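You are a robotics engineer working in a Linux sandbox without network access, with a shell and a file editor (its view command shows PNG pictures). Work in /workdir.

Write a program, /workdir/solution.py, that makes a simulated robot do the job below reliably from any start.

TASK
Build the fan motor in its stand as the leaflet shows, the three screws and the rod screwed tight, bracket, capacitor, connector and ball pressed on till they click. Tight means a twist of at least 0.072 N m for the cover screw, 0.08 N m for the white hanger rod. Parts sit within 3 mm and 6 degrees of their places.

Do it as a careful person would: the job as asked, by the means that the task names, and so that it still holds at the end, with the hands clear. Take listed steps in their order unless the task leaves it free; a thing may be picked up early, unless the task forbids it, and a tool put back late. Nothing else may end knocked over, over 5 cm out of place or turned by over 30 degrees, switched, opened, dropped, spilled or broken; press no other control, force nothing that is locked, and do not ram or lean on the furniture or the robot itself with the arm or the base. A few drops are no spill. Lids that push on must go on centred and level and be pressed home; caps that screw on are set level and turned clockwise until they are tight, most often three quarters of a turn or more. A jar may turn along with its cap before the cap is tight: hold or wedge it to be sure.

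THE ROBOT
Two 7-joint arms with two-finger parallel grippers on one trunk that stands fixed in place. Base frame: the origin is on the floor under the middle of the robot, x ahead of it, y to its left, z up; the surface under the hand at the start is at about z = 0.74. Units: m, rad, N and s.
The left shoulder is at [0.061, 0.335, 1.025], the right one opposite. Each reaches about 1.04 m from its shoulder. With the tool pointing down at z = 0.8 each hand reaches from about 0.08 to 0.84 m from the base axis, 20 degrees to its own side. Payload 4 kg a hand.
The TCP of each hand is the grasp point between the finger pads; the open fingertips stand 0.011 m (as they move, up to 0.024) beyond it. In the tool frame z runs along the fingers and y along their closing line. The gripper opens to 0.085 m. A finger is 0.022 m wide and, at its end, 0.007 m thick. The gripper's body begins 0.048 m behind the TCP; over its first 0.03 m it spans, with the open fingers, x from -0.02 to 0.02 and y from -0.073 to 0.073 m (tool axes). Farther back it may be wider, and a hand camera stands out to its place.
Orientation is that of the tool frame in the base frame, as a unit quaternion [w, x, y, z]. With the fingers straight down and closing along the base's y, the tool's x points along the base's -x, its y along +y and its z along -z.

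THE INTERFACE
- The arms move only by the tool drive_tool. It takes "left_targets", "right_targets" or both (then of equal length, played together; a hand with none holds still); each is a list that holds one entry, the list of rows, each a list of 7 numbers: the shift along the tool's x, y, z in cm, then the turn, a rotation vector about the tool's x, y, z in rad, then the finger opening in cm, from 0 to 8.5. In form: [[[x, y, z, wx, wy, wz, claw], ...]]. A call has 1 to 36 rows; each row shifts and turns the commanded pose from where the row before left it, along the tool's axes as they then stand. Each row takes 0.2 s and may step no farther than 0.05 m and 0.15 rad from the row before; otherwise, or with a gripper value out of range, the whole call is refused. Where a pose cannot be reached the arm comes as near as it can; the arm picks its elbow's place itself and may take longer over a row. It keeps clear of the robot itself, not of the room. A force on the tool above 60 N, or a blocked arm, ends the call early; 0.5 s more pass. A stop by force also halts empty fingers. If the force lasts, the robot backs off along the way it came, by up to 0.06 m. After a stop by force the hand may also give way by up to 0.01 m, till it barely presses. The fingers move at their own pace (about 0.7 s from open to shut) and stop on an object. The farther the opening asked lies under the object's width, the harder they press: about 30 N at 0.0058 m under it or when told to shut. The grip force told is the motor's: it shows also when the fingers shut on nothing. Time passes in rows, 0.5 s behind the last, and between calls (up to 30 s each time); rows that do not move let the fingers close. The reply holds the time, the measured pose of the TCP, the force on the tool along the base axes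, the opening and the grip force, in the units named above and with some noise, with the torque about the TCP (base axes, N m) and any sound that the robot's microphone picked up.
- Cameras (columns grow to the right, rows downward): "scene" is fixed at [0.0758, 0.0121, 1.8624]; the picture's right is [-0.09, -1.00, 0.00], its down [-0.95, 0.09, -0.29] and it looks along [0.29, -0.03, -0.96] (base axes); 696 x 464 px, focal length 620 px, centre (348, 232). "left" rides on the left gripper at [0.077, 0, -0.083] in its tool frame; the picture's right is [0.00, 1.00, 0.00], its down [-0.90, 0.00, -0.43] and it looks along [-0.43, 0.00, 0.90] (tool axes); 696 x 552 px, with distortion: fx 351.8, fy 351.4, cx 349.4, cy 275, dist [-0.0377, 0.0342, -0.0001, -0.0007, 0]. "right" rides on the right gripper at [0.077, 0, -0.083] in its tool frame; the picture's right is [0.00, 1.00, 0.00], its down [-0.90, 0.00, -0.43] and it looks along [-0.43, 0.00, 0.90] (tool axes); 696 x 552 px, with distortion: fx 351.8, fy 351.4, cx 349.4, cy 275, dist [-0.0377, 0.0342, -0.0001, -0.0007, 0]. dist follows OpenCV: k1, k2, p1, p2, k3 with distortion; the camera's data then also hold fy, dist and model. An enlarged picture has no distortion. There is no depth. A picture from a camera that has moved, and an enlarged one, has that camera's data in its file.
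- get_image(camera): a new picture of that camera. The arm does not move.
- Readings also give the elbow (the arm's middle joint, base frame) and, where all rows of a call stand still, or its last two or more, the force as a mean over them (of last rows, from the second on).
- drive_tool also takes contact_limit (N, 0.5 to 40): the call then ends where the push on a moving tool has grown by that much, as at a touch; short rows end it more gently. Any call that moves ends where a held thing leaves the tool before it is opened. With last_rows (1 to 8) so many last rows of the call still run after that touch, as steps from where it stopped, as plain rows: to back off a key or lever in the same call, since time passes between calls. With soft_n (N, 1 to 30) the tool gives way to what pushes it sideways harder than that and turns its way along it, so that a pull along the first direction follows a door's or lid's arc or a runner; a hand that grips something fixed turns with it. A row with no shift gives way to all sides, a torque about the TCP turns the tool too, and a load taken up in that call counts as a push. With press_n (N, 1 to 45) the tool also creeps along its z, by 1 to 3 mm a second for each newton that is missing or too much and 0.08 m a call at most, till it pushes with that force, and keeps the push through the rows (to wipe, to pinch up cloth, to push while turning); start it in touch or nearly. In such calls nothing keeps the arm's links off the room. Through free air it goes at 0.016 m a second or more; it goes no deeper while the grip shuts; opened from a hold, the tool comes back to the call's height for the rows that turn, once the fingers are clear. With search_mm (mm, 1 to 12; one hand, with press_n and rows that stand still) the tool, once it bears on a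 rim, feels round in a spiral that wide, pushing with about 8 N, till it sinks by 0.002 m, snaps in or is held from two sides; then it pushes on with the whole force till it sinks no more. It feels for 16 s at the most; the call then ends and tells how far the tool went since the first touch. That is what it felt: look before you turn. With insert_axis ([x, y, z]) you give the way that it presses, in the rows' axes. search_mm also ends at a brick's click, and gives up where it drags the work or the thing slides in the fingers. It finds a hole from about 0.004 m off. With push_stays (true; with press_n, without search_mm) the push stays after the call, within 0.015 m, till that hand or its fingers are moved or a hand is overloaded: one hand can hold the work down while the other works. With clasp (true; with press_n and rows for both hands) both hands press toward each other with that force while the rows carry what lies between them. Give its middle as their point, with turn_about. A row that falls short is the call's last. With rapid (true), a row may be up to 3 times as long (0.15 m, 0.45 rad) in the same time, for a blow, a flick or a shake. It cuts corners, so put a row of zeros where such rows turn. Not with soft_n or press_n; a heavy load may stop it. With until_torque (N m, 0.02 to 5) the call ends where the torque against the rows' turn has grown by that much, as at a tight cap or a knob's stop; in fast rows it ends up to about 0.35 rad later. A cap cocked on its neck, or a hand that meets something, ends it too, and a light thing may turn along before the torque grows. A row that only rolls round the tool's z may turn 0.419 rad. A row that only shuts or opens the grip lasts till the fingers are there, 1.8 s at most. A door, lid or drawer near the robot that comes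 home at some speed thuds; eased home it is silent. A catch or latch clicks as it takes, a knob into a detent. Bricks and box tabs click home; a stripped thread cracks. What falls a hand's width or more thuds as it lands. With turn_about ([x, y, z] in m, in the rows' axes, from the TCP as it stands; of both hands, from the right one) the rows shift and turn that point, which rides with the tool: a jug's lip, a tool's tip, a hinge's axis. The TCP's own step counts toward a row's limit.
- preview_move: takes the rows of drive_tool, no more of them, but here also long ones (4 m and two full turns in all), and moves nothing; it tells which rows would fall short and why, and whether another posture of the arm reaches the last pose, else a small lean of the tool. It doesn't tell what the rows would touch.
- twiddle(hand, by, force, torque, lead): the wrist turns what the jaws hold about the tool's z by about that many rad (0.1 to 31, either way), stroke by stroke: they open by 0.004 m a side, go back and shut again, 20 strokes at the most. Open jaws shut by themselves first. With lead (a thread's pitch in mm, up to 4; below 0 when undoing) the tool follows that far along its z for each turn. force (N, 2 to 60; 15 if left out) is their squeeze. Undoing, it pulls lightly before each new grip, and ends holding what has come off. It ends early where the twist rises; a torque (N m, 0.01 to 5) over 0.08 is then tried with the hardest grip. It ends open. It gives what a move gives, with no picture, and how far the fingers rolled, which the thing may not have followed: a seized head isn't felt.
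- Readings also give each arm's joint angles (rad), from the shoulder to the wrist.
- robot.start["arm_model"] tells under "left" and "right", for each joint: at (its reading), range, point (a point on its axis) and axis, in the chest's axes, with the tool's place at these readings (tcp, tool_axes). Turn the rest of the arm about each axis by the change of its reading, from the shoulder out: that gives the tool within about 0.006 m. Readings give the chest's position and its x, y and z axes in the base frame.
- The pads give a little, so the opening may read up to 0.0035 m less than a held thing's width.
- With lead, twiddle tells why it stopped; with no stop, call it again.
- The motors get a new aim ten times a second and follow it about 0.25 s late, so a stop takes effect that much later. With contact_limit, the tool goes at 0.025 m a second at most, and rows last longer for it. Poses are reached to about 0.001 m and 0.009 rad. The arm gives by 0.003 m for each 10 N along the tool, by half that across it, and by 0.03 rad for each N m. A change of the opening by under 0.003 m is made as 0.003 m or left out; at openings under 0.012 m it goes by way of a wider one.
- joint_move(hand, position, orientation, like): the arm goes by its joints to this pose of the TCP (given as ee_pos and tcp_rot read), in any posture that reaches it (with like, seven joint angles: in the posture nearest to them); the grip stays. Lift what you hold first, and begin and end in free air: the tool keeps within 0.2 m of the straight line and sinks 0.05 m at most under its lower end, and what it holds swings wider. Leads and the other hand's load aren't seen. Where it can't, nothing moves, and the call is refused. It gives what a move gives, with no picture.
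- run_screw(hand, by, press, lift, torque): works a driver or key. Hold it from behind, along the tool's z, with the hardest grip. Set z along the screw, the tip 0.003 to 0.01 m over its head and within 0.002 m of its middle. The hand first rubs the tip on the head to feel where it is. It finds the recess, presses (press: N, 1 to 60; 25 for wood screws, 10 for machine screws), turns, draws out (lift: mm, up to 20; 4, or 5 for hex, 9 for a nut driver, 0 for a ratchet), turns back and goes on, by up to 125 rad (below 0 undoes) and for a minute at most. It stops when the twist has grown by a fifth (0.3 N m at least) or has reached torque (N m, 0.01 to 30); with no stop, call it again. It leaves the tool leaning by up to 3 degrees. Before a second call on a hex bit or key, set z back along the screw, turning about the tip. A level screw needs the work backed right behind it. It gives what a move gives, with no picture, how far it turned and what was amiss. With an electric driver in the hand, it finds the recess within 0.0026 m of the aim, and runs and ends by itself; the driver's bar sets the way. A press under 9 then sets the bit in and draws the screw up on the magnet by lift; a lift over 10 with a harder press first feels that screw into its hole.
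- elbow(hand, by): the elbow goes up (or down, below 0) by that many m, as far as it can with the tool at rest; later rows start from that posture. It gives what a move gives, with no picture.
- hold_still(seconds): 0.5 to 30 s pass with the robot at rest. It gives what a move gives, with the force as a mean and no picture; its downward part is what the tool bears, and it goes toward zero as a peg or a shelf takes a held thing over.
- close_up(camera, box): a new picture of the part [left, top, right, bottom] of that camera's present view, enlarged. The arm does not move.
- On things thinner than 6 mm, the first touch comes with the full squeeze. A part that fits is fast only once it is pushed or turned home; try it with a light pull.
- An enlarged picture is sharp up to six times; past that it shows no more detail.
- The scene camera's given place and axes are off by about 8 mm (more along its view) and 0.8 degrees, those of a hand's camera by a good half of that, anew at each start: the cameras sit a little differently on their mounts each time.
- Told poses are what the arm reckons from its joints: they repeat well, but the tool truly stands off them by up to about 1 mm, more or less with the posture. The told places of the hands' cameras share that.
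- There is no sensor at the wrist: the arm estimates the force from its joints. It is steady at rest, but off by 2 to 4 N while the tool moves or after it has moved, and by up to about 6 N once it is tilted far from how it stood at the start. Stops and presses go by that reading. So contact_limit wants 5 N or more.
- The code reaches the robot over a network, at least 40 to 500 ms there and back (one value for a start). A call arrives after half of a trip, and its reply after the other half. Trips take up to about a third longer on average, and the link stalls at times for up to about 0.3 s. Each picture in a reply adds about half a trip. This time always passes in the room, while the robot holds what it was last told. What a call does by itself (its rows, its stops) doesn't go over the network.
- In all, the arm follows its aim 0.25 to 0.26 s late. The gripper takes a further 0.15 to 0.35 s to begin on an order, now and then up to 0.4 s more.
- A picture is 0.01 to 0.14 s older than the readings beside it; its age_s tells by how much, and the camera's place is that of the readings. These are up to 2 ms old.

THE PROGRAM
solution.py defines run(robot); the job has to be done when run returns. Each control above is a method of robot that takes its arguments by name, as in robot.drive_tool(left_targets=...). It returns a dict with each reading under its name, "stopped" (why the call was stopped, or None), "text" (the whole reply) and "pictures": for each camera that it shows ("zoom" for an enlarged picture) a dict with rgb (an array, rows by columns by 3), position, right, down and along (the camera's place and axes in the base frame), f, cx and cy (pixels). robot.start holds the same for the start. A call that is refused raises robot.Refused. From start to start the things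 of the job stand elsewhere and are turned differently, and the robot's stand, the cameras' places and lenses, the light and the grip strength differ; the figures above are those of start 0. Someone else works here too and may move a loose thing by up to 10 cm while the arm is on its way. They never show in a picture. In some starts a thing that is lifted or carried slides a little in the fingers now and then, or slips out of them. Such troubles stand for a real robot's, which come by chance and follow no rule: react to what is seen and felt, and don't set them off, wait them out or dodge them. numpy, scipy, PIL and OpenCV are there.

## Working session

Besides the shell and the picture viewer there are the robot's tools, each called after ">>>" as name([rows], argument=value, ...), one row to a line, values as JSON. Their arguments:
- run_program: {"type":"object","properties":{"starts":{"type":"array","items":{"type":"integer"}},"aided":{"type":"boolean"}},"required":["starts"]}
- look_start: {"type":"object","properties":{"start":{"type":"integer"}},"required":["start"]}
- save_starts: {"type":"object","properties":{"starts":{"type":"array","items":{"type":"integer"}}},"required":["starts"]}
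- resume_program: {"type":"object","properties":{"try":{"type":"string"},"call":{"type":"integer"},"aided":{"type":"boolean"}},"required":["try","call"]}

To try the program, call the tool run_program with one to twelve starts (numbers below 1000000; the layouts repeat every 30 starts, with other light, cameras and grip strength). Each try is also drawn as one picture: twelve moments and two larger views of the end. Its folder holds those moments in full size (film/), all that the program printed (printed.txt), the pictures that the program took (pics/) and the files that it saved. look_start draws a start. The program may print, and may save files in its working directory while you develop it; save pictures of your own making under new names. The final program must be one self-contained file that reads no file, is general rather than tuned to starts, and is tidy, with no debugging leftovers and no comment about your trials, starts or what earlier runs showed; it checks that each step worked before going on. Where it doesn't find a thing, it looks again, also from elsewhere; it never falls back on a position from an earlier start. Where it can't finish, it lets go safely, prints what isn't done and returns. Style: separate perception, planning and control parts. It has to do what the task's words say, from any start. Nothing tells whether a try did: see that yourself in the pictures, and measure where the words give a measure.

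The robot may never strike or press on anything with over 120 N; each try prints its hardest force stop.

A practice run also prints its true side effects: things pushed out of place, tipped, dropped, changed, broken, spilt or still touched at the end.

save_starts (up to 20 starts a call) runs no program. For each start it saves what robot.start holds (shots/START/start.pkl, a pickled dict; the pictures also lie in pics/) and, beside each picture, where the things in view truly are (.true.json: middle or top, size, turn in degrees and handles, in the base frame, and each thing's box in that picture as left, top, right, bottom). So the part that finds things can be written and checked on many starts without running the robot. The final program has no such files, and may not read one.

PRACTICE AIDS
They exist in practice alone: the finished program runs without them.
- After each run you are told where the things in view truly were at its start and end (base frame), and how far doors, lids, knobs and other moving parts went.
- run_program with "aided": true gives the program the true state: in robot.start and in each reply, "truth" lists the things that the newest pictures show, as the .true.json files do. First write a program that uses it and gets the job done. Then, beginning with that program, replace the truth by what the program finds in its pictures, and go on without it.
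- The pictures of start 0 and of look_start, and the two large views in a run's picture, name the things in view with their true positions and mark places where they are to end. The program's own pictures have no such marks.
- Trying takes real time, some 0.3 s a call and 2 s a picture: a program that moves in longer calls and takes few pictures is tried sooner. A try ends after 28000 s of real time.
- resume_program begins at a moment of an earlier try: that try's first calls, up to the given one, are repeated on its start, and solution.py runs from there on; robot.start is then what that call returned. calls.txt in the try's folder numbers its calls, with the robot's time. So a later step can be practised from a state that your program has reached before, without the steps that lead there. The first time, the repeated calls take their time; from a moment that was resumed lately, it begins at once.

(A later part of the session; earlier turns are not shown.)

```bash
cd /workdir && cat src/d_perception.py
```

```text
# ======================================================================================
# Perception
# ======================================================================================

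# Spans of log(red / green), log(blue / green) and log brightness against the picture's median.
COLOURS = {
    'light': ((-0.4, 0.4), (-0.4, 0.4), (0.05, 9)),
    'pale': ((-0.13, 0.08), (-0.14, 0.2), (-0.15, 9)),
    'grey': ((-0.13, 0.14), (-0.25, 0.2), (-0.7, 9)),
    'black': ((-0.13, 0.09), (-0.1, 0.22), (-9, -0.25)),
    'blue': ((-9, -0.1), (0.3, 9), (-9, 9)),
    'brass': ((0.0, 0.38), (-9, -0.48), (-9, 9)),
    'lime': ((-0.13, 0.1), (-0.6, 0.15), (-0.5, 9)),
    'copper': ((0.33, 9), (-9, 0), (-9, 9)),
    'brown': ((0.12, 0.45), (-0.4, 0), (-9, -0.26)),
    'green': ((-0.4, -0.13), (-0.2, 0.1), (-0.7, 0.7)),
}
COLOUR_BLUR = 0.03, 0.05, 0.1
LEAST_QUALITY, FAIR_QUALITY, GOOD_QUALITY = 0.3, 0.5, 0.65

# How far a thing may be expected to be off, along and about x, y and z.
LOOSE = (5 * MM, 5 * MM, 5 * MM, 0.3, 0.3, 0.3)
LEVEL = (5 * MM, 5 * MM, 0.05 * MM, 0.001, 0.001, 0.3)
BUILT_IN = (MM, MM, 0.01 * MM, 0.0005, 0.0005, 0.02)
HELD = (MM, MM, 0.01 * MM, 0.0005, 0.0005, 0.0005)
SPOTTED = (3 * MM, 3 * MM, 3 * MM, 0.05, 0.05, 0.05)


class View:
    """An enlarged picture with the place of its camera."""

    def __init__(self, picture, camera_error=Pose(), white=np.ones(3), hands=()):
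        axes = np.array([picture['right'], picture['down'], picture['along']]).T
        self.told = Pose(picture['position'], orthonormal(axes))
        self.camera = self.told @ camera_error
        self.focal, self.centre = picture['f'], np.array([picture['cx'], picture['cy']]) - 0.5
        self.rgb = cv2.GaussianBlur(picture['rgb'].astype(np.float32), (0, 0), 0.9)
        self.size = np.array(self.rgb.shape[1::-1])
        self.white, self.hands = white, hands
        self.explain([])

    def project(self, points):
        seen = self.camera.inv() @ points
        return seen[..., :2] / np.maximum(seen[..., 2:], 0.01) * self.focal + self.centre

    def inside(self, pixels):
        u, v = pixels[..., 0], pixels[..., 1]
        return (u > 2) & (v > 2) & (u < self.size[0] - 3) & (v < self.size[1] - 3)

    def pixel_size(self, point):
        return (self.camera.inv() @ point)[2] / self.focal

    def ground(self, pixels, height):
        rays = np.c_[(pixels - self.centre) / self.focal, np.ones(len(pixels))] @ self.camera.R.T
        return self.camera.p + rays * (height - self.camera.p[2]) / np.minimum(rays[:, 2:], -0.3)

    def colour(self, name):
        """How much each pixel is of that colour, from 0 to 1. Steel is what is greyer than its surroundings."""
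        if name not in self.maps:
            red, green, blue = cv2.split(np.log((self.rgb + 8) / np.float32(self.white)))
            if name == 'steel':
                chroma = np.hypot(red - green, blue - green)
                around = cv2.medianBlur(np.uint8(np.minimum(chroma, 1) * 255), 71) / np.float32(255)
                share = np.clip(0.5 + (0.65 * around - chroma) / 0.06, 0, 1)
            else:
                values = red - green, blue - green, green - np.median(green[::4, ::4])
                share = np.prod([np.clip(0.5 + np.minimum(value - low, high - value) / (2 * blur), 0, 1)
                                 for value, (low, high), blur in zip(values, COLOURS[name], COLOUR_BLUR)], 0)
            self.maps[name] = share * self.unexplained
        return self.maps[name]

    def explain(self, things):
        """Takes note of things in the view: they hide edges, and their colours are not those of other things."""
        self.blinds = [thing for thing in [*things, *self.hands] if self.inside(self.project(thing.skin)).any()]
        self.maps, self.unexplained = {}, np.ones(self.rgb.shape[:2], np.uint8)
        for thing in self.blinds:
            if thing.shape is not STRIP and thing not in self.hands:
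                pixels, radius = self.project(thing.skin), int(3.5 * MM * self.focal / length(thing.middle - self.camera.p))
                for pixel in pixels[self.inside(pixels)].astype(int).tolist():
                    cv2.circle(self.unexplained, pixel, radius, 0, -1)

    def grain(self, blur):
        """The direction of the edges near each pixel, as the cosine and sine of twice its angle."""
        blur = round(max(blur, 0.8), 1)
        if blur not in self.maps:
            light = np.log(self.rgb + 30)
            dx, dy = cv2.Sobel(light, -1, 1, 0, scale=1 / 8), cv2.Sobel(light, -1, 0, 1, scale=1 / 8)
            xx, yy, xy = (cv2.GaussianBlur(product.sum(2), (0, 0), blur) for product in (dx * dx, dy * dy, dx * dy))
            self.maps[blur] = np.dstack([xx - yy, 2 * xy]) / (xx + yy + 0.025 ** 2)[..., None]
        return self.maps[blur]

    def project_shifted(self, points, shifts):
        seen = np.float32(self.camera.inv() @ points) + np.float32(shifts @ self.camera.R)[:, None]
        return seen[..., :2] * (np.float32(self.focal) / np.maximum(seen[..., 2:], 0.01)) + np.float32(self.centre)

    def paint_score(self, shape, pose, shifts=np.zeros((1, 3))):
        """How well the colours agree with a thing at each of the shifts, from 0 to 1."""
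        scores = []
        for name, shows, points in shape.coat(pose):
            pixels = self.project_shifted(pose @ points, shifts)
            share = sample(self.colour(name), pixels)
            scores.append(((share if shows else 1 - share) * self.inside(pixels)).mean(1))
        return np.prod(scores, axis=0) ** (2 / max(len(scores), 2))

    def edge_score(self, shape, pose, shifts=np.zeros((1, 3)), slack=0.0):
        """The share of a thing's edges that the picture bears out, at each of the shifts."""
        points, directions = self.outline(shape, pose)
        if len(points) < 8:
            return np.zeros(len(shifts))
        du, dv = unit(self.project(points + directions * 0.1 * MM) - self.project(points)).T
        pixels = self.project_shifted(points, shifts)
        grain = sample(self.grain(slack / self.pixel_size(pose.p)), pixels)
        agreement = grain[..., 0] * (dv * dv - du * du) - grain[..., 1] * 2 * du * dv
        return (np.maximum(agreement, 0) ** 2 * self.inside(pixels)).mean(1)

    def outline(self, shape, pose):
        """Points and directions of the edges that this view can show of a thing."""
        edges = shape.outline(pose.inv() @ self.camera.p)
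        points, directions = pose @ edges[:, :3], edges[:, 3:] @ pose.R.T
        clear = np.ones(len(points), bool)
        for blind in self.blinds:
            clear &= ~blind.hides(points, self.camera.p)
        return points[clear], directions[clear]

    def edge_offsets(self, points, directions, reach):
        """How far from each point, across its edge, the picture shows an edge."""
        across = unit(np.cross(directions, points - self.camera.p))
        pixel = self.pixel_size(points.mean(0))
        reach = max(reach / pixel, 2)
        steps = np.arange(-int(reach) - 2, int(reach) + 3)
        pixels = self.project(points[:, None] + across[:, None] * steps[:, None] * pixel)
        profile = sample(self.rgb, pixels)
        slope = length(profile[:, 2:] - profile[:, :-2]) / (profile.mean((1, 2))[:, None] + 30)
        before, here, after = slope[:, :-2], slope[:, 1:-1], slope[:, 2:]
        merit = ((here >= before) & (here > after)) * here * np.exp(-(steps[2:-2] / reach) ** 2)
        best = np.arange(len(points)), merit.argmax(1)
        fine = 0.5 * (before[best] - after[best]) / np.minimum(before[best] - 2 * here[best] + after[best], -1e-6)
        weight = np.clip(merit[best] / 0.1 - 0.3, 0, 1) * self.inside(pixels).all(1)
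        return (steps[2:-2][best[1]] + np.clip(fine, -1, 1)) * pixel, across, weight


def sample(image, pixels):
    flat = np.float32(pixels).reshape(-1, 2)
    rows = np.resize(flat, (len(flat) // 1024 + 1, 1024, 2))
    values = cv2.remap(image, rows, None, cv2.INTER_LINEAR, borderMode=cv2.BORDER_REPLICATE)
    return values.reshape(-1, *image.shape[2:])[:len(flat)].reshape(pixels.shape[:-1] + image.shape[2:])


def fit(shape, pose, views, reach=2 * MM, leeway=LOOSE, axes=np.eye(3)):
    """Moves a thing till its edges lie on those in the views. The leeway says how far it may be
    expected to shift along and to turn about the axes."""
    start, stiffness = pose, (0.3 * MM / np.array(leeway)) ** 2
    for reach in np.geomspace(reach, 0.3 * MM, 7):
        middle = pose @ shape.middle
        rows, offsets, weights = [np.zeros((0, 6))], [[]], [[]]
        for view in views:
            points, directions = view.outline(shape, pose)
            if len(points):
                offset, across, weight = view.edge_offsets(points, directions, reach)
                rows.append(np.c_[across @ axes, np.cross(points - middle, across) @ axes])
                offsets.append(offset)
                weights.append(weight)
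        rows, offsets, weights = np.vstack(rows), np.concatenate(offsets), np.concatenate(weights)
        back = np.r_[(start @ shape.middle - middle) @ axes, turn_vector(start.R @ pose.R.T) @ axes]
        step = np.zeros(6)
        for _ in range(4):
            trust = weights / (1 + ((offsets - rows @ step) / (reach / 3)) ** 2)
            step = np.linalg.solve(rows.T @ (rows * trust[:, None]) + np.diag(stiffness),
                                   rows.T @ (trust * offsets) + stiffness * back)
        pose = pose.turned(turn(axes @ step[3:]), middle).shifted(axes @ step[:3])
    return pose


def evidence(shape, pose, views):
    return np.mean([view.edge_score(shape, pose)[0] for view in views])


def quality(shape, pose, views):
    """How well the views bear a thing out by its edges and its paints, from 0 to 1."""
    def merit(view):
        shown = len(view.outline(shape, pose)[0]) / max(len(shape.outline(pose.inv() @ view.camera.p)), 1)
        edges, paints = np.r_[view.edge_score(shape, pose), view.paint_score(shape, pose)] ** shape.cues
        return shown ** 0.5 * edges * (0.1 + 0.9 * paints)

    return np.mean([merit(view) for view in views])


def grid(low, high, step):
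    x, y = np.meshgrid(*(np.arange(low[k], high[k] + step / 2, step) for k in (0, 1)), indexing='ij')
    return np.c_[x.ravel(), y.ravel(), np.zeros(x.size)]


def cube(reach):
    return np.array(list(itertools.product(np.linspace(-reach, reach, 13), repeat=3)))


def sightings(view, shape, floor, most, near, lies=None):
    """The likeliest places of a shape that rests at the floor's height, near a point (with how far from it):
    first by colour, then by edges."""
    corners = view.ground(view.size * np.array([[0, 0], [0, 1], [1, 0], [1, 1]]), floor)
    coarse, fine = np.clip(shape.size / 5, 2 * MM, 6 * MM), max(0.7 * MM, shape.size / 50)
    low, high = np.maximum(corners.min(0), near[0] - near[1]), np.minimum(corners.max(0), near[0] + near[1])
    places = grid(low, np.maximum(low, high), coarse) + Z * floor
    pixels, across = view.project(places), int(2.5 * shape.size / view.pixel_size(places.mean(0)))
    nearby = cv2.blur(view.colour(shape.paints[0][0]), (across, across))
    places = places[view.inside(pixels) & (sample(nearby, pixels) > 0.015)]
    nudges = grid(-coarse * np.ones(2), coarse * np.ones(2), fine)
    found = []
    for lie in (lies or shape.lies) if len(places) else ():
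        period = 2 * np.pi if Thing(shape, lie).stance == FALLEN else 2 * np.pi / shape.turns if shape.turns else 0
        count = int(period * shape.size / (2 * coarse)) + 1
        yaws = np.arange(count) * period / count
        scores = np.array([view.paint_score(shape, upright((0, 0, 0), yaw) @ lie, places) for yaw in yaws])
        for _ in range(most):
            best = scores.max(0).argmax()
            place, fitness = places[best], scores[:, best].copy()
            if fitness.max() < 0.25:
                break
            scores[:, length(places - place) < max(0.8 * shape.size, 3 * coarse)] = 0
            steps = int(coarse / fine) + 1 if period else 1
            trials = []
            for yaw in yaws[fitness >= 0.7 * fitness.max()]:
                for offset in ((np.arange(steps) + 0.5) / steps - 0.5) * period / count:
                    pose = upright(place, yaw + offset) @ lie
                    score = view.edge_score(shape, pose, nudges, fine / 2) + 0.3 * view.paint_score(shape, pose, nudges)
                    trials.append((score.max(), pose.shifted(nudges[score.argmax()])))
            found.append(max(trials, key=lambda trial: trial[0])[1])
    return found


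def fitted(shape, start, views, reach, leeway=LOOSE, axes=np.eye(3)):
    pose = fit(shape, start, views, reach, leeway, axes)
    return Thing(shape, pose, quality(shape, pose, views))


def settle(shape, pose, views, bench):
    """Fits a loose thing: level on a board or on the bare bench, or leaning if that explains the views better."""
    pivot, footing = pose @ shape.coat(pose)[0][2].mean(0), Thing(shape, pose).footing
    sight = (pivot - views[0].camera.p) / (pivot - views[0].camera.p)[2]
    flatten = swing(footing.axis, Z)
    level, footing = pose.turned(flatten, pivot), footing.turned(flatten, pivot)
    around = (pose @ shape.middle) * [1, 1, 0] + ring_points(shape.size + 3 * MM, bench, 2 * MM)
    bare = float(sample(views[0].colour('green'), views[0].project(around)).mean())
    floors = [bench + BOARD_HEIGHT] * (bare < 0.9) + [bench] * (bare > 0.2)
    best = finest(fitted(shape, level.shifted(sight * (floor - footing.p[2])), views, 2 * MM, LEVEL) for floor in floors)
    if shape.leans and 0.03 < best.quality < (0.8 if bare > 0.1 else 0.45):
        bearings = np.linspace(0, 2 * np.pi, max(8, int(shape.size / (3 * MM))), endpoint=False)
        starts = [pose] + [level.turned(turn(heading(bearing) * shape.leans), pivot) for bearing in bearings]
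        tilted = finest(fitted(shape, start, views, max(2 * MM, shape.size / 20)) for start in starts)
        if tilted.quality > best.quality + 0.07:
            return tilted
    return best


def measure(thing, views, bench, others):
    """A loose thing as close views show it; if they do not bear it out well, the best match near its place."""
    shape, floor = thing.shape, bench + BOARD_HEIGHT
    seen = [settle(shape, thing.pose, views, bench)]
    if seen[0].quality < 0.75:
        seen += [settle(shape, pose, views, bench) for view in views
                 for pose in sightings(view, shape, floor, 1 + (len(shape.lies) > 1), (thing.middle, 20 * MM))]
    believable = plausible if plausible(thing, others) else possible
    return finest(match for match in seen if believable(match, others))


def finest(things):
    return max(things, key=lambda thing: thing.quality, default=None)


def spot(shape, guess, views, reach, turns=()):
    """Finds a thing in mid-air or on other things. It is within reach of the guess, or of the guess after
    one of the turns."""
    shifts, trials = cube(reach), []
    for vector in [0 * Z, *turns]:
        pose = guess.turned(turn(vector), guess @ shape.middle)
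        scores = sum(view.edge_score(shape, pose, shifts, reach / 12) for view in views)
        pose = fit(shape, pose.shifted(shifts[scores.argmax()]), views, reach / 5, SPOTTED)
        trials.append(Thing(shape, pose, evidence(shape, pose, views) - 0.06 * bool(trials)))
    return finest(trials)


def swings(axis):
    """The turns that a thing may have made between the pads."""
    return [axis * angle * DEG for angle in (-24, -12, 12, 24)]


def perched(shape, guess, views):
    """Finds a part that rests on the motor or its stand, maybe askew."""
    return spot(shape, guess, views, 9 * MM, [heading(k * np.pi / 2) * min(0.25, 5 * MM / shape.size) for k in range(4)])


def reconciled(thing, own, side):
    """The two arms disagree a little on where things are. Gives both views, the one from the side shifted so
    that its line of sight to the thing meets the other's."""
    shifts, across = cube(3 * MM), unit(np.cross(own.camera.p - thing.middle, side.camera.p - thing.middle))
    here, there = (shifts[np.argmax(view.edge_score(thing.shape, thing.pose, shifts, 0.25 * MM) - 15 * length(shifts))]
                   for view in (own, side))
    side = copy.copy(side)
    side.camera = side.camera.shifted(across * np.clip((here - there) @ across, -2 * MM, 2 * MM))
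    return [own, side]


def held_pose(thing, tool, views):
    """Where a thing is between the fingers. The first view, the hand's own, tells that best, but not whether the
    thing has slid along the fingers or swung between them. A view from the side does, if it is by more than a little."""
    shape, pose = thing.shape, thing.pose
    seen = spot(shape, pose, reconciled(thing, *views) if len(views) > 1 else views, 3 * MM)
    if seen.quality < GOOD_QUALITY:
        seen = max(seen, spot(shape, pose, views, 7 * MM, swings(tool.R[:, 1])),
                   key=lambda trial: trial.quality + 0.04 * (trial is seen))
    if len(views) > 1 and seen.quality > LEAST_QUALITY:
        swung, slid = seen.pose.R @ pose.R.T, (seen.middle - thing.middle) @ tool.R
        if length(turn_vector(swung)) * shape.size > 0.8 * MM:
            pose = pose.turned(swung, thing.middle)
        pose = pose.shifted(tool.R @ (slid * [1, 1, abs(slid[2]) > 1.2 * MM]))
    return fit(shape, pose, views[:1], 1.2 * MM, HELD, tool.R)


def turned_round(thing, views, sweep):
    """Roughly where a part of the motor is that may have turned about its axis by up to the sweep."""
    shifts, step = grid(-2 * MM * np.ones(2), 2 * MM * np.ones(2), 0.5 * MM), 0.8 * MM / thing.shape.size
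    trials = []
    for angle in np.arange(-int(sweep / step), int(sweep / step) + 1) * step:
        pose = thing.pose @ upright((0, 0, 0), angle)
        scores = np.mean([view.edge_score(thing.shape, pose, shifts, 0.3 * MM) for view in views], 0)
        scores -= 0.2 * abs(angle) + 5 * length(shifts)
        trials.append((scores.max(), pose.shifted(shifts[scores.argmax()])))
    return max(trials, key=lambda trial: trial[0])[1]


def screw_head(screw, view):
    """Where a screw in the motor is, seen from above."""
    shifts = grid(-2.5 * MM * np.ones(2), 2.5 * MM * np.ones(2), 0.25 * MM)
    start = screw.shifted(shifts[view.edge_score(SCREW, screw, shifts, 0.15 * MM).argmax()])
    return fit(SCREW, start, [view], 0.5 * MM, BUILT_IN)


def likeness(screw, before, after):
    """How alike two views from one place show the cross in a screw's head: near 1 if it has not turned."""
    top = screw.p + Z * 20 * MM
    disc = np.vstack([ring_points(radius * MM, 0, 0.15 * MM) for radius in np.arange(0.6, 2.5, 0.2)])
    shifts = grid(-0.8 * MM * np.ones(2), 0.8 * MM * np.ones(2), 0.08 * MM)
    old = sample(before.rgb, before.project(top + disc)).mean(-1)
    new = sample(after.rgb, after.project_shifted(top + disc, shifts)).mean(-1)
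    return np.max(unit(new - new.mean(1, keepdims=True)) @ unit(old - old.mean()))


def looks_seated(thing, views):
    """Whether the views bear a part out where it is to be, and not better higher up or askew."""
    free = fit(thing.shape, thing.pose, views)
    astray = abs(free.p[2] - thing.pose.p[2]) > 1.8 * MM or free.tilt > 5 * DEG
    there, elsewhere = (evidence(thing.shape, pose, views) for pose in (thing.pose, free))
    return there > LEAST_QUALITY and not (astray and elsewhere > there + 0.12)


def recognise(views, shapes, motor, known):
    """The things of these shapes that the views show on the bench, beside the known ones. Large things come
    first, so that no part of one is taken for a small thing."""
    found, bench, area = [], motor.p[2] - RIM_HEIGHT, (motor.p + BENCH_MIDDLE, BENCH_HALF)
    for shape in sorted(set(shapes), key=lambda shape: -shape.size):
        count, others, candidates, chosen = shapes.count(shape), [*known, *found], [], []
        for view in views:
            view.explain(others)
        for lie in shape.lies:
            if len(chosen) == count and chosen[-1].quality > GOOD_QUALITY:
                break
            candidates += [settle(shape, pose, [view], bench) for view in views
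                           for pose in sightings(view, shape, bench + BOARD_HEIGHT, count + 2, area, [lie])
                           if plausible(Thing(shape, pose), others)]
            chosen = []
            for thing in sorted(candidates, key=lambda thing: -thing.quality):
                if len(chosen) < count and thing.quality > LEAST_QUALITY and plausible(thing, others + chosen):
                    chosen.append(thing)
        found += chosen
    return found


def find_on_stand(views, shape, motor, known):
    """A thing that has fallen onto the stand or into the motor, in a list; or an empty list."""
    for view in views:
        view.explain([])
    floors = motor.p[2] + np.array([PLATE_HEIGHT - RIM_HEIGHT, -20 * MM, 0, 25 * MM, 55 * MM])
    guesses = [pose for view in views for floor in floors for pose in sightings(view, shape, floor, 2, (motor.p, 0.1))]
    guesses = sorted(guesses, key=lambda pose: -evidence(shape, pose, views))[:8]
    things = [perched(shape, guess, views) for guess in guesses]
    best = finest(thing for thing in things if plausible(thing, [other for other in known if other.shape is shape]))
    return [best] if best and best.quality > FAIR_QUALITY else []


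def possible(thing, others):
    return not any(clash(thing, other) for other in others)


def plausible(thing, others):
    """Whether a thing may well be where it seems to be. Many a speck looks like a standing screw, but
    a screw does not land on its tip."""
    if thing.shape is SCREW and thing.stance == UPRIGHT:
        if not any(other.shape is STRIP and other.distance(thing.pose.p) < 5 * MM for other in others):
            return False
    return possible(thing, others)


def clash(a, b):
    """Whether two things would take up the same room."""
    if a.shape is b.shape:
        return length(a.middle - b.middle) < 0.8 * a.shape.size
    if {a.shape, b.shape} == {SCREW, STRIP} or length(a.middle - b.middle) > a.shape.size + b.shape.size:
        return False
    small, large = sorted((a, b), key=lambda thing: thing.shape.size)
    above = small.middle + Z * np.arange(0, 0.06, 3 * MM)[:, None]
    return large.distance(above).min() < 0 or (large.distance(small.skin) < -MM).mean() > 0.15


def right_way_up(thing, view):
    """The capacitor's larger line of print is the one nearer to its top."""
    if thing.shape is not CAPACITOR or thing.stance != FALLEN:
        return thing
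    face = spots(np.arange(-13, 13, 0.25), [8], np.linspace(3, 23, 100))
    ink = sample(view.rgb[..., 1], view.project(thing.pose @ face)).reshape(-1, 100).std(0)
    rows = np.flatnonzero(ink > 0.5 * ink.max())
    if np.diff(rows, append=0).argmax() < len(rows) / 2:
        return thing
    return Thing(CAPACITOR, thing.pose.turned(turn(thing.pose.R[:, 1] * np.pi), thing.middle), thing.quality)


class Ground:
    """The top of the bench and of the boards near a thing: what does not show green is taken for a board."""

    def __init__(self, view, point, bench):
        self.bench, self.low = bench, point[:2] - 50 * MM
        cells = grid(self.low, self.low + 100 * MM, MM) + Z * (bench + BOARD_HEIGHT)
        bare = sample(view.colour('green'), view.project(cells)).reshape(101, 101) > 0.5
        self.gap = np.pad(ndimage.distance_transform_edt(ndimage.median_filter(bare, 3)), 1) * MM

    def distance(self, points):
        gap = self.gap[tuple(np.clip(np.round((points[:, :2] - self.low) / MM).astype(int) + 1, 0, 102).T)]
        above = points[:, 2] - self.bench - BOARD_HEIGHT
        return np.minimum(np.where(gap > 0, np.hypot(gap, np.maximum(above, 0)), above), above + BOARD_HEIGHT)


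class Level:
    """Level ground."""

    def __init__(self, height):
        self.height = height

    def distance(self, points):
        return points[:, 2] - self.height


def find_stand(view, bench, near=(0 * Z, np.inf)):
    """The lower cover, as a camera sees it that may sit some millimetres off its told place."""
    starts = [pose for guess in sightings(view, LOWER_COVER, bench, 2, near) for depth in range(-28, 29, 7)
              for pose in sightings(view, LOWER_COVER, bench + depth * MM, 1, (guess.p, 18 * MM))]
    stand = finest(fitted(LOWER_COVER, start, [view], 3 * MM, LOOSE[:3] + LEVEL[3:]) for start in starts)
    stand = stand and fitted(LOWER_COVER, stand.pose, [view], 1.2 * MM)
    if stand is None or stand.quality < GOOD_QUALITY or stand.pose.tilt > 3.5 * DEG:
        return None
    return first_ear_ahead(stand.pose)


def first_ear_ahead(cover):
    """A cover's pose, with the ear that points away from the robot counted as its first."""
    return cover @ upright((0, 0, 0), wrap(cover.yaw, EAR_ANGLES[1]) - cover.yaw)


def calibrate(sights, rim=None):
    """How a camera sits off its told place, from its views and where the lower cover seems to be in them; where
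    that cover is; and how far the views disagree. The height of the rim, if known, settles what they leave open."""
    views, stands = zip(*sights)
    marks = np.array([heading(angle) * EAR_RADIUS for angle in EAR_ANGLES])
    seen = [(view.camera.inv() @ stand) @ marks for view, stand in zip(views, stands)]

    def unpack(x):
        return Pose(x[:3], turn(x[3:6])), upright([x[6], x[7], rim or x[8]], x[9])

    def misses(x):
        error, cover = unpack(x)
        return np.concatenate([((view.told @ error) @ points - cover @ marks).ravel()
                               for view, points in zip(views, seen)] + [x[:3] * 0.02, x[3:6] * 0.04])

    result = least_squares(misses, np.r_[np.zeros(6), stands[0].p, stands[0].yaw], x_scale=MM)
    return *unpack(result.x), np.abs(result.fun[:-6]).max()


def white_of(view, stand):
    """The colour that white has in a camera's pictures, from the lower cover's rim."""
    rim = np.median(sample(view.rgb, view.project(stand @ band(0, 65.5))), 0)
    return rim / rim[1]
```

```bash
cd /workdir && cat src/e_planning.py | head -330
```

```text
# ======================================================================================
# Planning
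# ======================================================================================

class Failure(Exception):
    """A step did not work out."""


WRIST_TO_TCP, ARM_REACH, ARM_FOLDED = 0.3095, 0.712, 0.27
WAITING_HEIGHT = 1.06
CEILING = 1.16      # a hand does not climb higher to get past something


class Linkage:
    """Kinematics of one arm."""

    def __init__(self, model, chest, side):
        self.chest, self.side, self.limits = chest, side, np.array(model['range'])
        self.at, self.points, self.axes = np.array(model['at']), np.array(model['point']), unit(np.array(model['axis']))
        self.shoulder = chest @ np.r_[self.points[0, :2], self.points[1, 2]]
        self.tool = Pose(model['tcp'], orthonormal(np.array(model['tool_axes']).T))
        self.wall = -np.inf                     # the y of the wall
        self.neighbour = np.zeros((0, 3))       # points along the other arm, where it waits

    def forward(self, joints):
        p, R, points, axes = self.chest.p, self.chest.R, [], []
        for point, axis, angle in zip(self.points, self.axes, joints - self.at):
            points.append(p + R @ point)
            axes.append(R @ axis)
            R = R @ turn(axis * angle)
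            p = points[-1] - R @ point
        return Pose(p, R) @ self.tool, np.array(points), np.array(axes)

    def towards(self, goal, joints, free=np.ones(7)):
        """The least motion of the free joints that brings the tool towards the goal, and how far that is."""
        pose, points, axes = self.forward(joints)
        error = np.r_[goal.p - pose.p, turn_vector(goal.R @ pose.R.T)]
        jacobian = np.vstack([np.cross(axes, pose.p - points).T, axes.T]) * free
        step = np.linalg.solve(jacobian.T @ jacobian + 1e-4 * np.eye(7), jacobian.T @ error)
        return step * 0.5 / max(np.abs(step).max(), 0.5), length(error)

    def bones(self, joints):
        """Points along the arm, from the shoulder to the TCP."""
        pose, points, _ = self.forward(joints)
        return along(np.array([*points[1::2], pose.p]), 0.05)

    def wrist(self, tool):
        """The way from the shoulder to the wrist."""
        return tool.p - tool.axis * WRIST_TO_TCP - self.shoulder

    def azimuth(self, point):
        return bearing_of(point - self.shoulder)

    def roll(self, tool):
        """How far the hand's camera is turned from the side away from the shoulder."""
        return wrap(lean_and_bearing(tool)[1] - bearing_of(self.wrist(tool)))

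    def spans(self, tool):
        wrist = self.wrist(tool)
        return ARM_FOLDED < length(wrist) < ARM_REACH and min(tool.p[1], self.shoulder[1] + wrist[1]) > self.wall + 0.11

    def posture(self, goal):
        """Joint angles that reach the goal with the elbow up and clear of the other arm, or None."""
        if not self.spans(goal):
            return None
        joints = np.array([-self.side * bearing_of(self.wrist(goal)), 0.5, 0, 1.6, 0, 1.1, -self.side * self.roll(goal)])
        for _ in range(20):
            step, miss = self.towards(goal, joints, np.arange(7) != 2)
            if miss < 3 * MM:
                apart = np.all(length(self.bones(joints)[:, None] - self.neighbour) > 0.15)
                return joints if apart and np.all(np.abs(joints) < self.limits[:, 1] - 0.1) else None
            joints += step
        return None

    def elbow_astray(self, joints, leeway=0):
        """Whether the elbow has swung far from its highest place, or towards a wall that is near."""
        shoulder, elbow, wrist = self.forward(joints)[1][1::2]
        left = unit(np.cross(Z, wrist - shoulder))
        swivel = np.arctan2((elbow - shoulder) @ left, (elbow - shoulder) @ np.cross(unit(wrist - shoulder), left))
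        return abs(swivel) > 0.45 + 0.35 * leeway or (swivel < -0.06 and elbow[1] < self.wall + 0.12 - 0.02 * leeway)

    def leg(self, joints, poses):
        """How many of the poses the arm can go through before its elbow has to be raised."""
        for count, pose in enumerate(poses[:24], 1):
            for _ in range(2):
                joints = joints + self.towards(pose, joints)[0]
            if count > 1 and self.elbow_astray(joints, 1):
                break
        return count

    def reaches(self, *goals):
        return all(map(self.spans, goals)) and all(self.posture(goal) is not None for goal in goals)

    def drawn_in(self, tool):
        """The pose, brought towards the shoulder as far as the arm needs."""
        wrist = self.wrist(tool)
        excess = np.hypot(*wrist[:2]) - np.sqrt(max((ARM_REACH - 5 * MM) ** 2 - wrist[2] ** 2, 0))
        return tool.shifted(-heading(bearing_of(wrist)) * max(excess, 0))

    def line(self, start, goal, step, turn_step=0.14):
        """Poses on the straight way to the goal, rolling the way that the wrist has room for."""
        (lean, bearing), (new_lean, new_bearing) = lean_and_bearing(start), lean_and_bearing(goal)
        roll = wrap(new_bearing - bearing)
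        if abs(roll) > 0.3:
            roll = bearing_of(self.wrist(goal)) + self.roll(goal) - bearing_of(self.wrist(start)) - self.roll(start)
        shift, tip = goal.p - start.p, new_lean - lean
        count = int(max(length(shift) / step, (abs(roll) + length(tip)) / turn_step)) + 1
        weights = np.ones(count) if count < 3 else np.r_[0.4, np.ones(count), 0.4]
        return [Pose(start.p + t * shift, turn(lean + t * tip) @ pointing_down(Z, bearing + t * roll).R)
                for t in np.cumsum(weights) / weights.sum()]


class Scene:
    """What is known to be where."""

    def __init__(self):
        self.motor = None       # the lower cover's pose
        self.loose, self.fixtures, self.built = [], [], {}

    @property
    def bench(self):
        return self.motor.p[2] - RIM_HEIGHT if self.motor else BENCH_TOP

    @property
    def things(self):
        return [*self.loose, *self.fixtures, *self.built.values()]

    def over_stand(self, point):
        return np.abs(point - self.motor.p)[:2].max() < 0.095

    def near(self, point, radius, but=None):
        return [thing for thing in self.things
                if thing is not but and length(thing.middle - point) < radius + thing.shape.size]

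    def free_spots(self, shape, near, but=None):
        """Places on the boards with room round them, the best first."""
        spots_ = [self.motor.p * [1, 1, 0] + [x, y * side, self.bench + BOARD_HEIGHT] for side in (-1, 1)
                  for x in np.arange(-0.11, 0.11, 0.015) for y in np.arange(0.17, 0.42, 0.015)]
        others = [thing for thing in self.things if thing is not but]
        gaps = np.min([thing.distance(np.array(spots_) + Z * 7 * MM) for thing in others], axis=0) - shape.size
        merit = np.minimum(gaps, 0.045) - 0.08 * length(spots_ - near)
        return [spots_[k] for k in np.argsort(-merit) if gaps[k] > 0.01]


def room(points, things, enough=0.03):
    """The least distance of the points from the things, as far as it is less than enough."""
    for thing in things:
        offsets = points - thing.middle
        near = points[np.einsum('ij,ij->i', offsets, offsets) < (thing.shape.size + max(enough, 0)) ** 2]
        if len(near):
            enough = min(enough, thing.distance(near).min())
    return enough


def crowding(gap, wanted):
    """The cost of having less room than wanted."""
    return 3 * max(0, 1 - gap / wanted) ** 2


def cheapest(options, judge):
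    """The best of (cost, option) pairs. The judge gives a further cost and a result, or None for no good."""
    least, best = np.inf, None
    for cost, option in sorted(options, key=lambda pair: pair[0]):
        if cost >= least - 0.1:
            break
        verdict = judge(option)
        if verdict and cost + verdict[0] < least:
            least, best = cost + verdict[0], verdict[1]
    return least, best


def route(arm, start, goal, outline, things, floor):
    """Waypoints up, across and down for a hand whose outline, with what it holds, is given in its tool frame."""
    def clear(a, b, margin):
        way = arm.line(a, b, 15 * MM, 0.15)
        points = np.vstack([pose @ outline for pose in way])
        return ((a is start or all(map(arm.spans, way)))
                and points[:, 2].min() > floor + margin and room(points, things, margin) >= margin)

    ends = min(min(room(pose @ outline, things), (pose @ outline)[:, 2].min() - floor) for pose in (start, goal))
    slight = min(ends - MM, 2 * MM)
    near = length((goal.p - start.p)[:2]) < 15 * MM and np.trace(goal.R.T @ start.R) > 2.97
    heights = max(start.p[2], goal.p[2]) + np.array([0, 0.02, 0.04, 0.07, 0.1, 0.14, 0.19, 0.25, 0.32])
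    for margin in (20 * MM, 8 * MM, slight):
        for height in heights[heights <= max(heights[0], CEILING)]:
            up, over = (arm.drawn_in(pose.shifted(Z * (height - pose.p[2]))) for pose in (start, goal))
            if clear(up, over, slight if near else margin) and clear(start, up, slight) and clear(over, goal, slight):
                return [pose for pose, last in ((up, start), (over, goal)) if length(pose.p - last.p) > MM] + [goal]
    raise Failure(f'there is no free way to {goal.p.round(3)}')


def viewpoint(arm, wish, outline, things, point, distance, slant, drawback, allowed=lambda tool: True):
    """A tool pose from which the hand's camera sees the point from that distance and slant; if it can be,
    with the camera on the side of the wished bearing, and at a place that has little drawback."""
    azimuth = arm.azimuth(point)

    def judge(option):
        bearing, lean, farther = option
        eye = point + (distance + farther) * (heading(bearing) * np.sin(slant) + Z * np.cos(slant))
        tool = pointing_down(Z, bearing)
        tool = leaning(tool.shifted(eye - tool @ CAMERA_ON_TOOL.p), bearing, max(slant - 32 * DEG, 0), eye)
        tool = leaning(tool, azimuth + np.pi, lean, eye)
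        seen = (tool @ CAMERA_ON_TOOL).inv() @ point
        if not arm.spans(tool) or not -0.45 < seen[1] / seen[2] < 0.33 or abs(seen[0] / seen[2]) > 0.5:
            return None
        way_down = np.vstack([tool @ outline + Z * lift for lift in np.linspace(0, max(WAITING_HEIGHT - tool.p[2], 0.04), 4)])
        if not allowed(tool) or room(way_down, things) < 15 * MM or not arm.reaches(tool):
            return None
        return drawback(eye) + 3 * abs(seen[0] / seen[2]), tool

    bearings = [wish] + [azimuth + k * 20 * DEG for k in range(-8, 9)]
    options = [(1.5 * abs(wrap(bearing - wish)) + 2 * lean + 12 * farther, (bearing, lean, farther))
               for bearing in bearings for lean in np.arange(0, 41, 8) * DEG for farther in (0, 0.03, 0.07, 0.12)]
    tool = cheapest(options, judge)[1]
    if tool is None:
        raise Failure(f'{point.round(3)} cannot be looked at')
    return tool


def plan_look(arm, outline, things, point, distance, slant, bearing):
    """A viewpoint from which nothing hides the point."""
    others = [thing for thing in things if thing.distance(point[None])[0] > 12 * MM]
    return viewpoint(arm, bearing, outline, things, point, distance, slant,
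                     lambda eye: 2 * any(thing.hides(point[None], eye)[0] for thing in others))


def plan_side_look(arm, outline, things, part, holder, holding_arm):
    """A viewpoint that shows much of a part in the holder's fingers, and across the sight of the holder's camera.
    The arm that looks keeps to its own side of the one that holds."""
    own_sight = unit(holder.pose @ CAMERA_ON_TOOL.p - part.middle)
    own_side = arm.side * unit(np.cross(Z, holding_arm.wrist(holder.pose)))

    def drawback(eye):
        edges = part.pose @ part.shape.outline(part.pose.inv() @ eye)[:, :3]
        return 4 * holder.hides(edges, eye).mean() + 2 * max(unit(eye - part.middle) @ own_sight, 0) ** 2

    def allowed(tool):
        hand, wrist = (tool @ [0 * Z, -Z * WRIST_TO_TCP] - holding_arm.shoulder) @ own_side
        return hand > 0 and wrist > 0.17

    return viewpoint(arm, arm.side * 110 * DEG, outline, things, part.middle, 0.23 + part.shape.size, 58 * DEG,
                     drawback, allowed)


# A way to take a thing that rests in one of its lies. Figures are in mm, in the frame of its footing: the
# width between the pads, the heights that the fingertips may have, the point between them and its shifts
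# along the pads. The bearings of the camera's side and the greatest lean are in degrees.
Hold = namedtuple('Hold', 'width tips centre shifts bearings leans cost', defaults=[(0, 0), (0,), range(0, 360, 15), 30, 0])
Grasp = namedtuple('Grasp', 'hand tool width opening')

ACROSS_X, ACROSS_Y = (90, 270), (0, 180)

# Holds with which an upright part can be put into the motor.
WORKING_HOLDS = {
    BEARING: [Hold(35, (2.5, 4.5, 7))],
    RING: [Hold(11, (1.5,), 56.5 * heading((k + 90) * DEG)[:2], bearings=(k, k + 180), leans=0) for k in range(0, 360, 20)],
    STATOR: [Hold(14.8, (62, 72), leans=50)],
    SPACER: [Hold(21.5, (1.8, 3.5, 5.5), leans=40)],
    UPPER_COVER: [Hold(45, (25.5, 28))],
    SCREW: [Hold(8.8, (12.5,), leans=0)],
    COLLAR: [Hold(21.5, (5, 8, 11), shifts=(0, -6, 6))],
    BRACKET: [Hold(21.6, (4.5, 7), bearings=[k + j for k in ACROSS_X for j in (0, -15, 15, -30, 30)])],
    CAPACITOR: [Hold(34, (10, 14), bearings=ACROSS_X, shifts=(0, -5, 5))],
    CONNECTOR: [Hold(28, (8.5, 11), bearings=ACROSS_X, shifts=(0, -5, 5))],
    ROD: [Hold(21.8, (72,))],
    BELL: [Hold(32, (58, 61))],
    BALL: [Hold(46.8, (8, 12))],
}

# Holds for a part that has fallen over. A screw is taken by its foot, to be passed to the other hand. The other
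# parts are taken near their tops with the fingers aslant, to be stood upright.
FALLEN_HOLDS = {
    SCREW: [Hold(5, (0.7,), (-13, 0), bearings=ACROSS_Y, leans=0)],
    SPACER: [Hold(21.5, (8, 9.5), (5.7, 0), bearings=ACROSS_Y, leans=55)],
    COLLAR: [Hold(21.5, (8, 9.5), (x, 0), bearings=ACROSS_Y, leans=55) for x in (4, 7)],
    CAPACITOR: [Hold(34, (8, 10), (0, -6), bearings=ACROSS_X, leans=55)],
    CONNECTOR: [Hold(28, (8, 10), (0, -4.5), bearings=ACROSS_X, leans=55)],
    ROD: [Hold(21.8, (8, 10), (10, 0), bearings=ACROSS_Y, leans=55)],
}

# Holds for a part that lies upside down, to be passed to the other hand.
OVERTURNED_HOLDS = {
    BRACKET: [Hold(39.4, (8,), (0, y), bearings=ACROSS_X, leans=40) for y in (-28, 28)],
    CONNECTOR: [Hold(16, (10,), bearings=ACROSS_Y)],
    BALL: [Hold(46.8, (2, 4.5), leans=20)],
}

USEFUL_HOLDS = {UPRIGHT: WORKING_HOLDS, FALLEN: FALLEN_HOLDS, OVERTURNED: OVERTURNED_HOLDS}

# Holds that only serve to lay a part down where there is more room.
SHIFTING_HOLDS = {
    (RING, UPRIGHT): [hold._replace(tips=(8.5,)) for hold in WORKING_HOLDS[RING]],
    (SCREW, FALLEN): [Hold(8.8, (0.7, 2.5), (x, 0), bearings=ACROSS_Y, leans=10) for x in (0, 8, 15)]
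    + [Hold(20 * abs(np.sin(k * DEG)) + 5.6 * abs(np.cos(k * DEG)), (0.7,), (0, 0), (0, -4, 4, -8, 8, -12, 12), (k, k + 180), 0, 1.5)
       for k in range(15, 180, 15)],
    (BRACKET, UPRIGHT): [Hold(39.4, (1.5,), (0, y), bearings=ACROSS_X) for y in (0, -25, 25)],
    (BRACKET, OVERTURNED): [Hold(39.4, (8,), bearings=ACROSS_X, shifts=(0, -12, 12))],
    (CAPACITOR, UPRIGHT): [Hold(16, (12, 18), bearings=ACROSS_Y, shifts=(0, -10, 10))],
    (CAPACITOR, FALLEN): [Hold(34, (3, 8, 11), bearings=ACROSS_X, shifts=(0, -10, 10, -16, 16)),
                          Hold(26, (3, 8, 11), bearings=ACROSS_Y, shifts=(0, -10, 10, -18, 18))],
    (CONNECTOR, UPRIGHT): [Hold(16, (8, 12), bearings=ACROSS_Y, shifts=(0, -10, 10))],
    (CONNECTOR, FALLEN): [Hold(18, (3, 8, 11), bearings=ACROSS_Y, shifts=(0, -10, 10))],
    (CONNECTOR, OVERTURNED): [Hold(28, (8, 12), bearings=ACROSS_X, shifts=(0, -6, 6))],
}


def tool_poses(holds, footing):
    """All tool poses that the holds allow, with their costs and widths."""
    for hold in holds:
        width, leans = hold.width * MM, range(-hold.leans, hold.leans + 1, 10)
        for (rank, tips), shift, bearing, lean in itertools.product(enumerate(hold.tips), hold.shifts, hold.bearings, leans):
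            contact = np.r_[hold.centre, tips + 4] * MM + heading(bearing * DEG) * shift * MM
            tool = pointing_down(contact + Z * (finger_length(width) - 4 * MM), bearing * DEG)
            tool = footing @ leaning(tool, bearing * DEG, lean * DEG, contact)
            cost = hold.cost + 0.3 * rank + 0.08 * abs(shift) + 0.05 * abs(lean)
            yield cost + 1.2 * angle_between(tool.axis, -Z), tool, width


def plan_grasp(hands, thing, holds, scene, ground, sequel, whim):
    """The best grasp of a thing. The sequel gives the cost of going on from a grasp, or None; the whim
    gives a cost by chance, so that a grasp that has failed is not tried over and over."""
    others = scene.near(thing.middle, 0.2, but=thing)
    hands = [hand for hand in hands if hand.oversees(thing.middle)]

    def judge(grasp):
        hand, tool, width, opening = grasp
        if not hand.arm.spans(tool):
            return None
```

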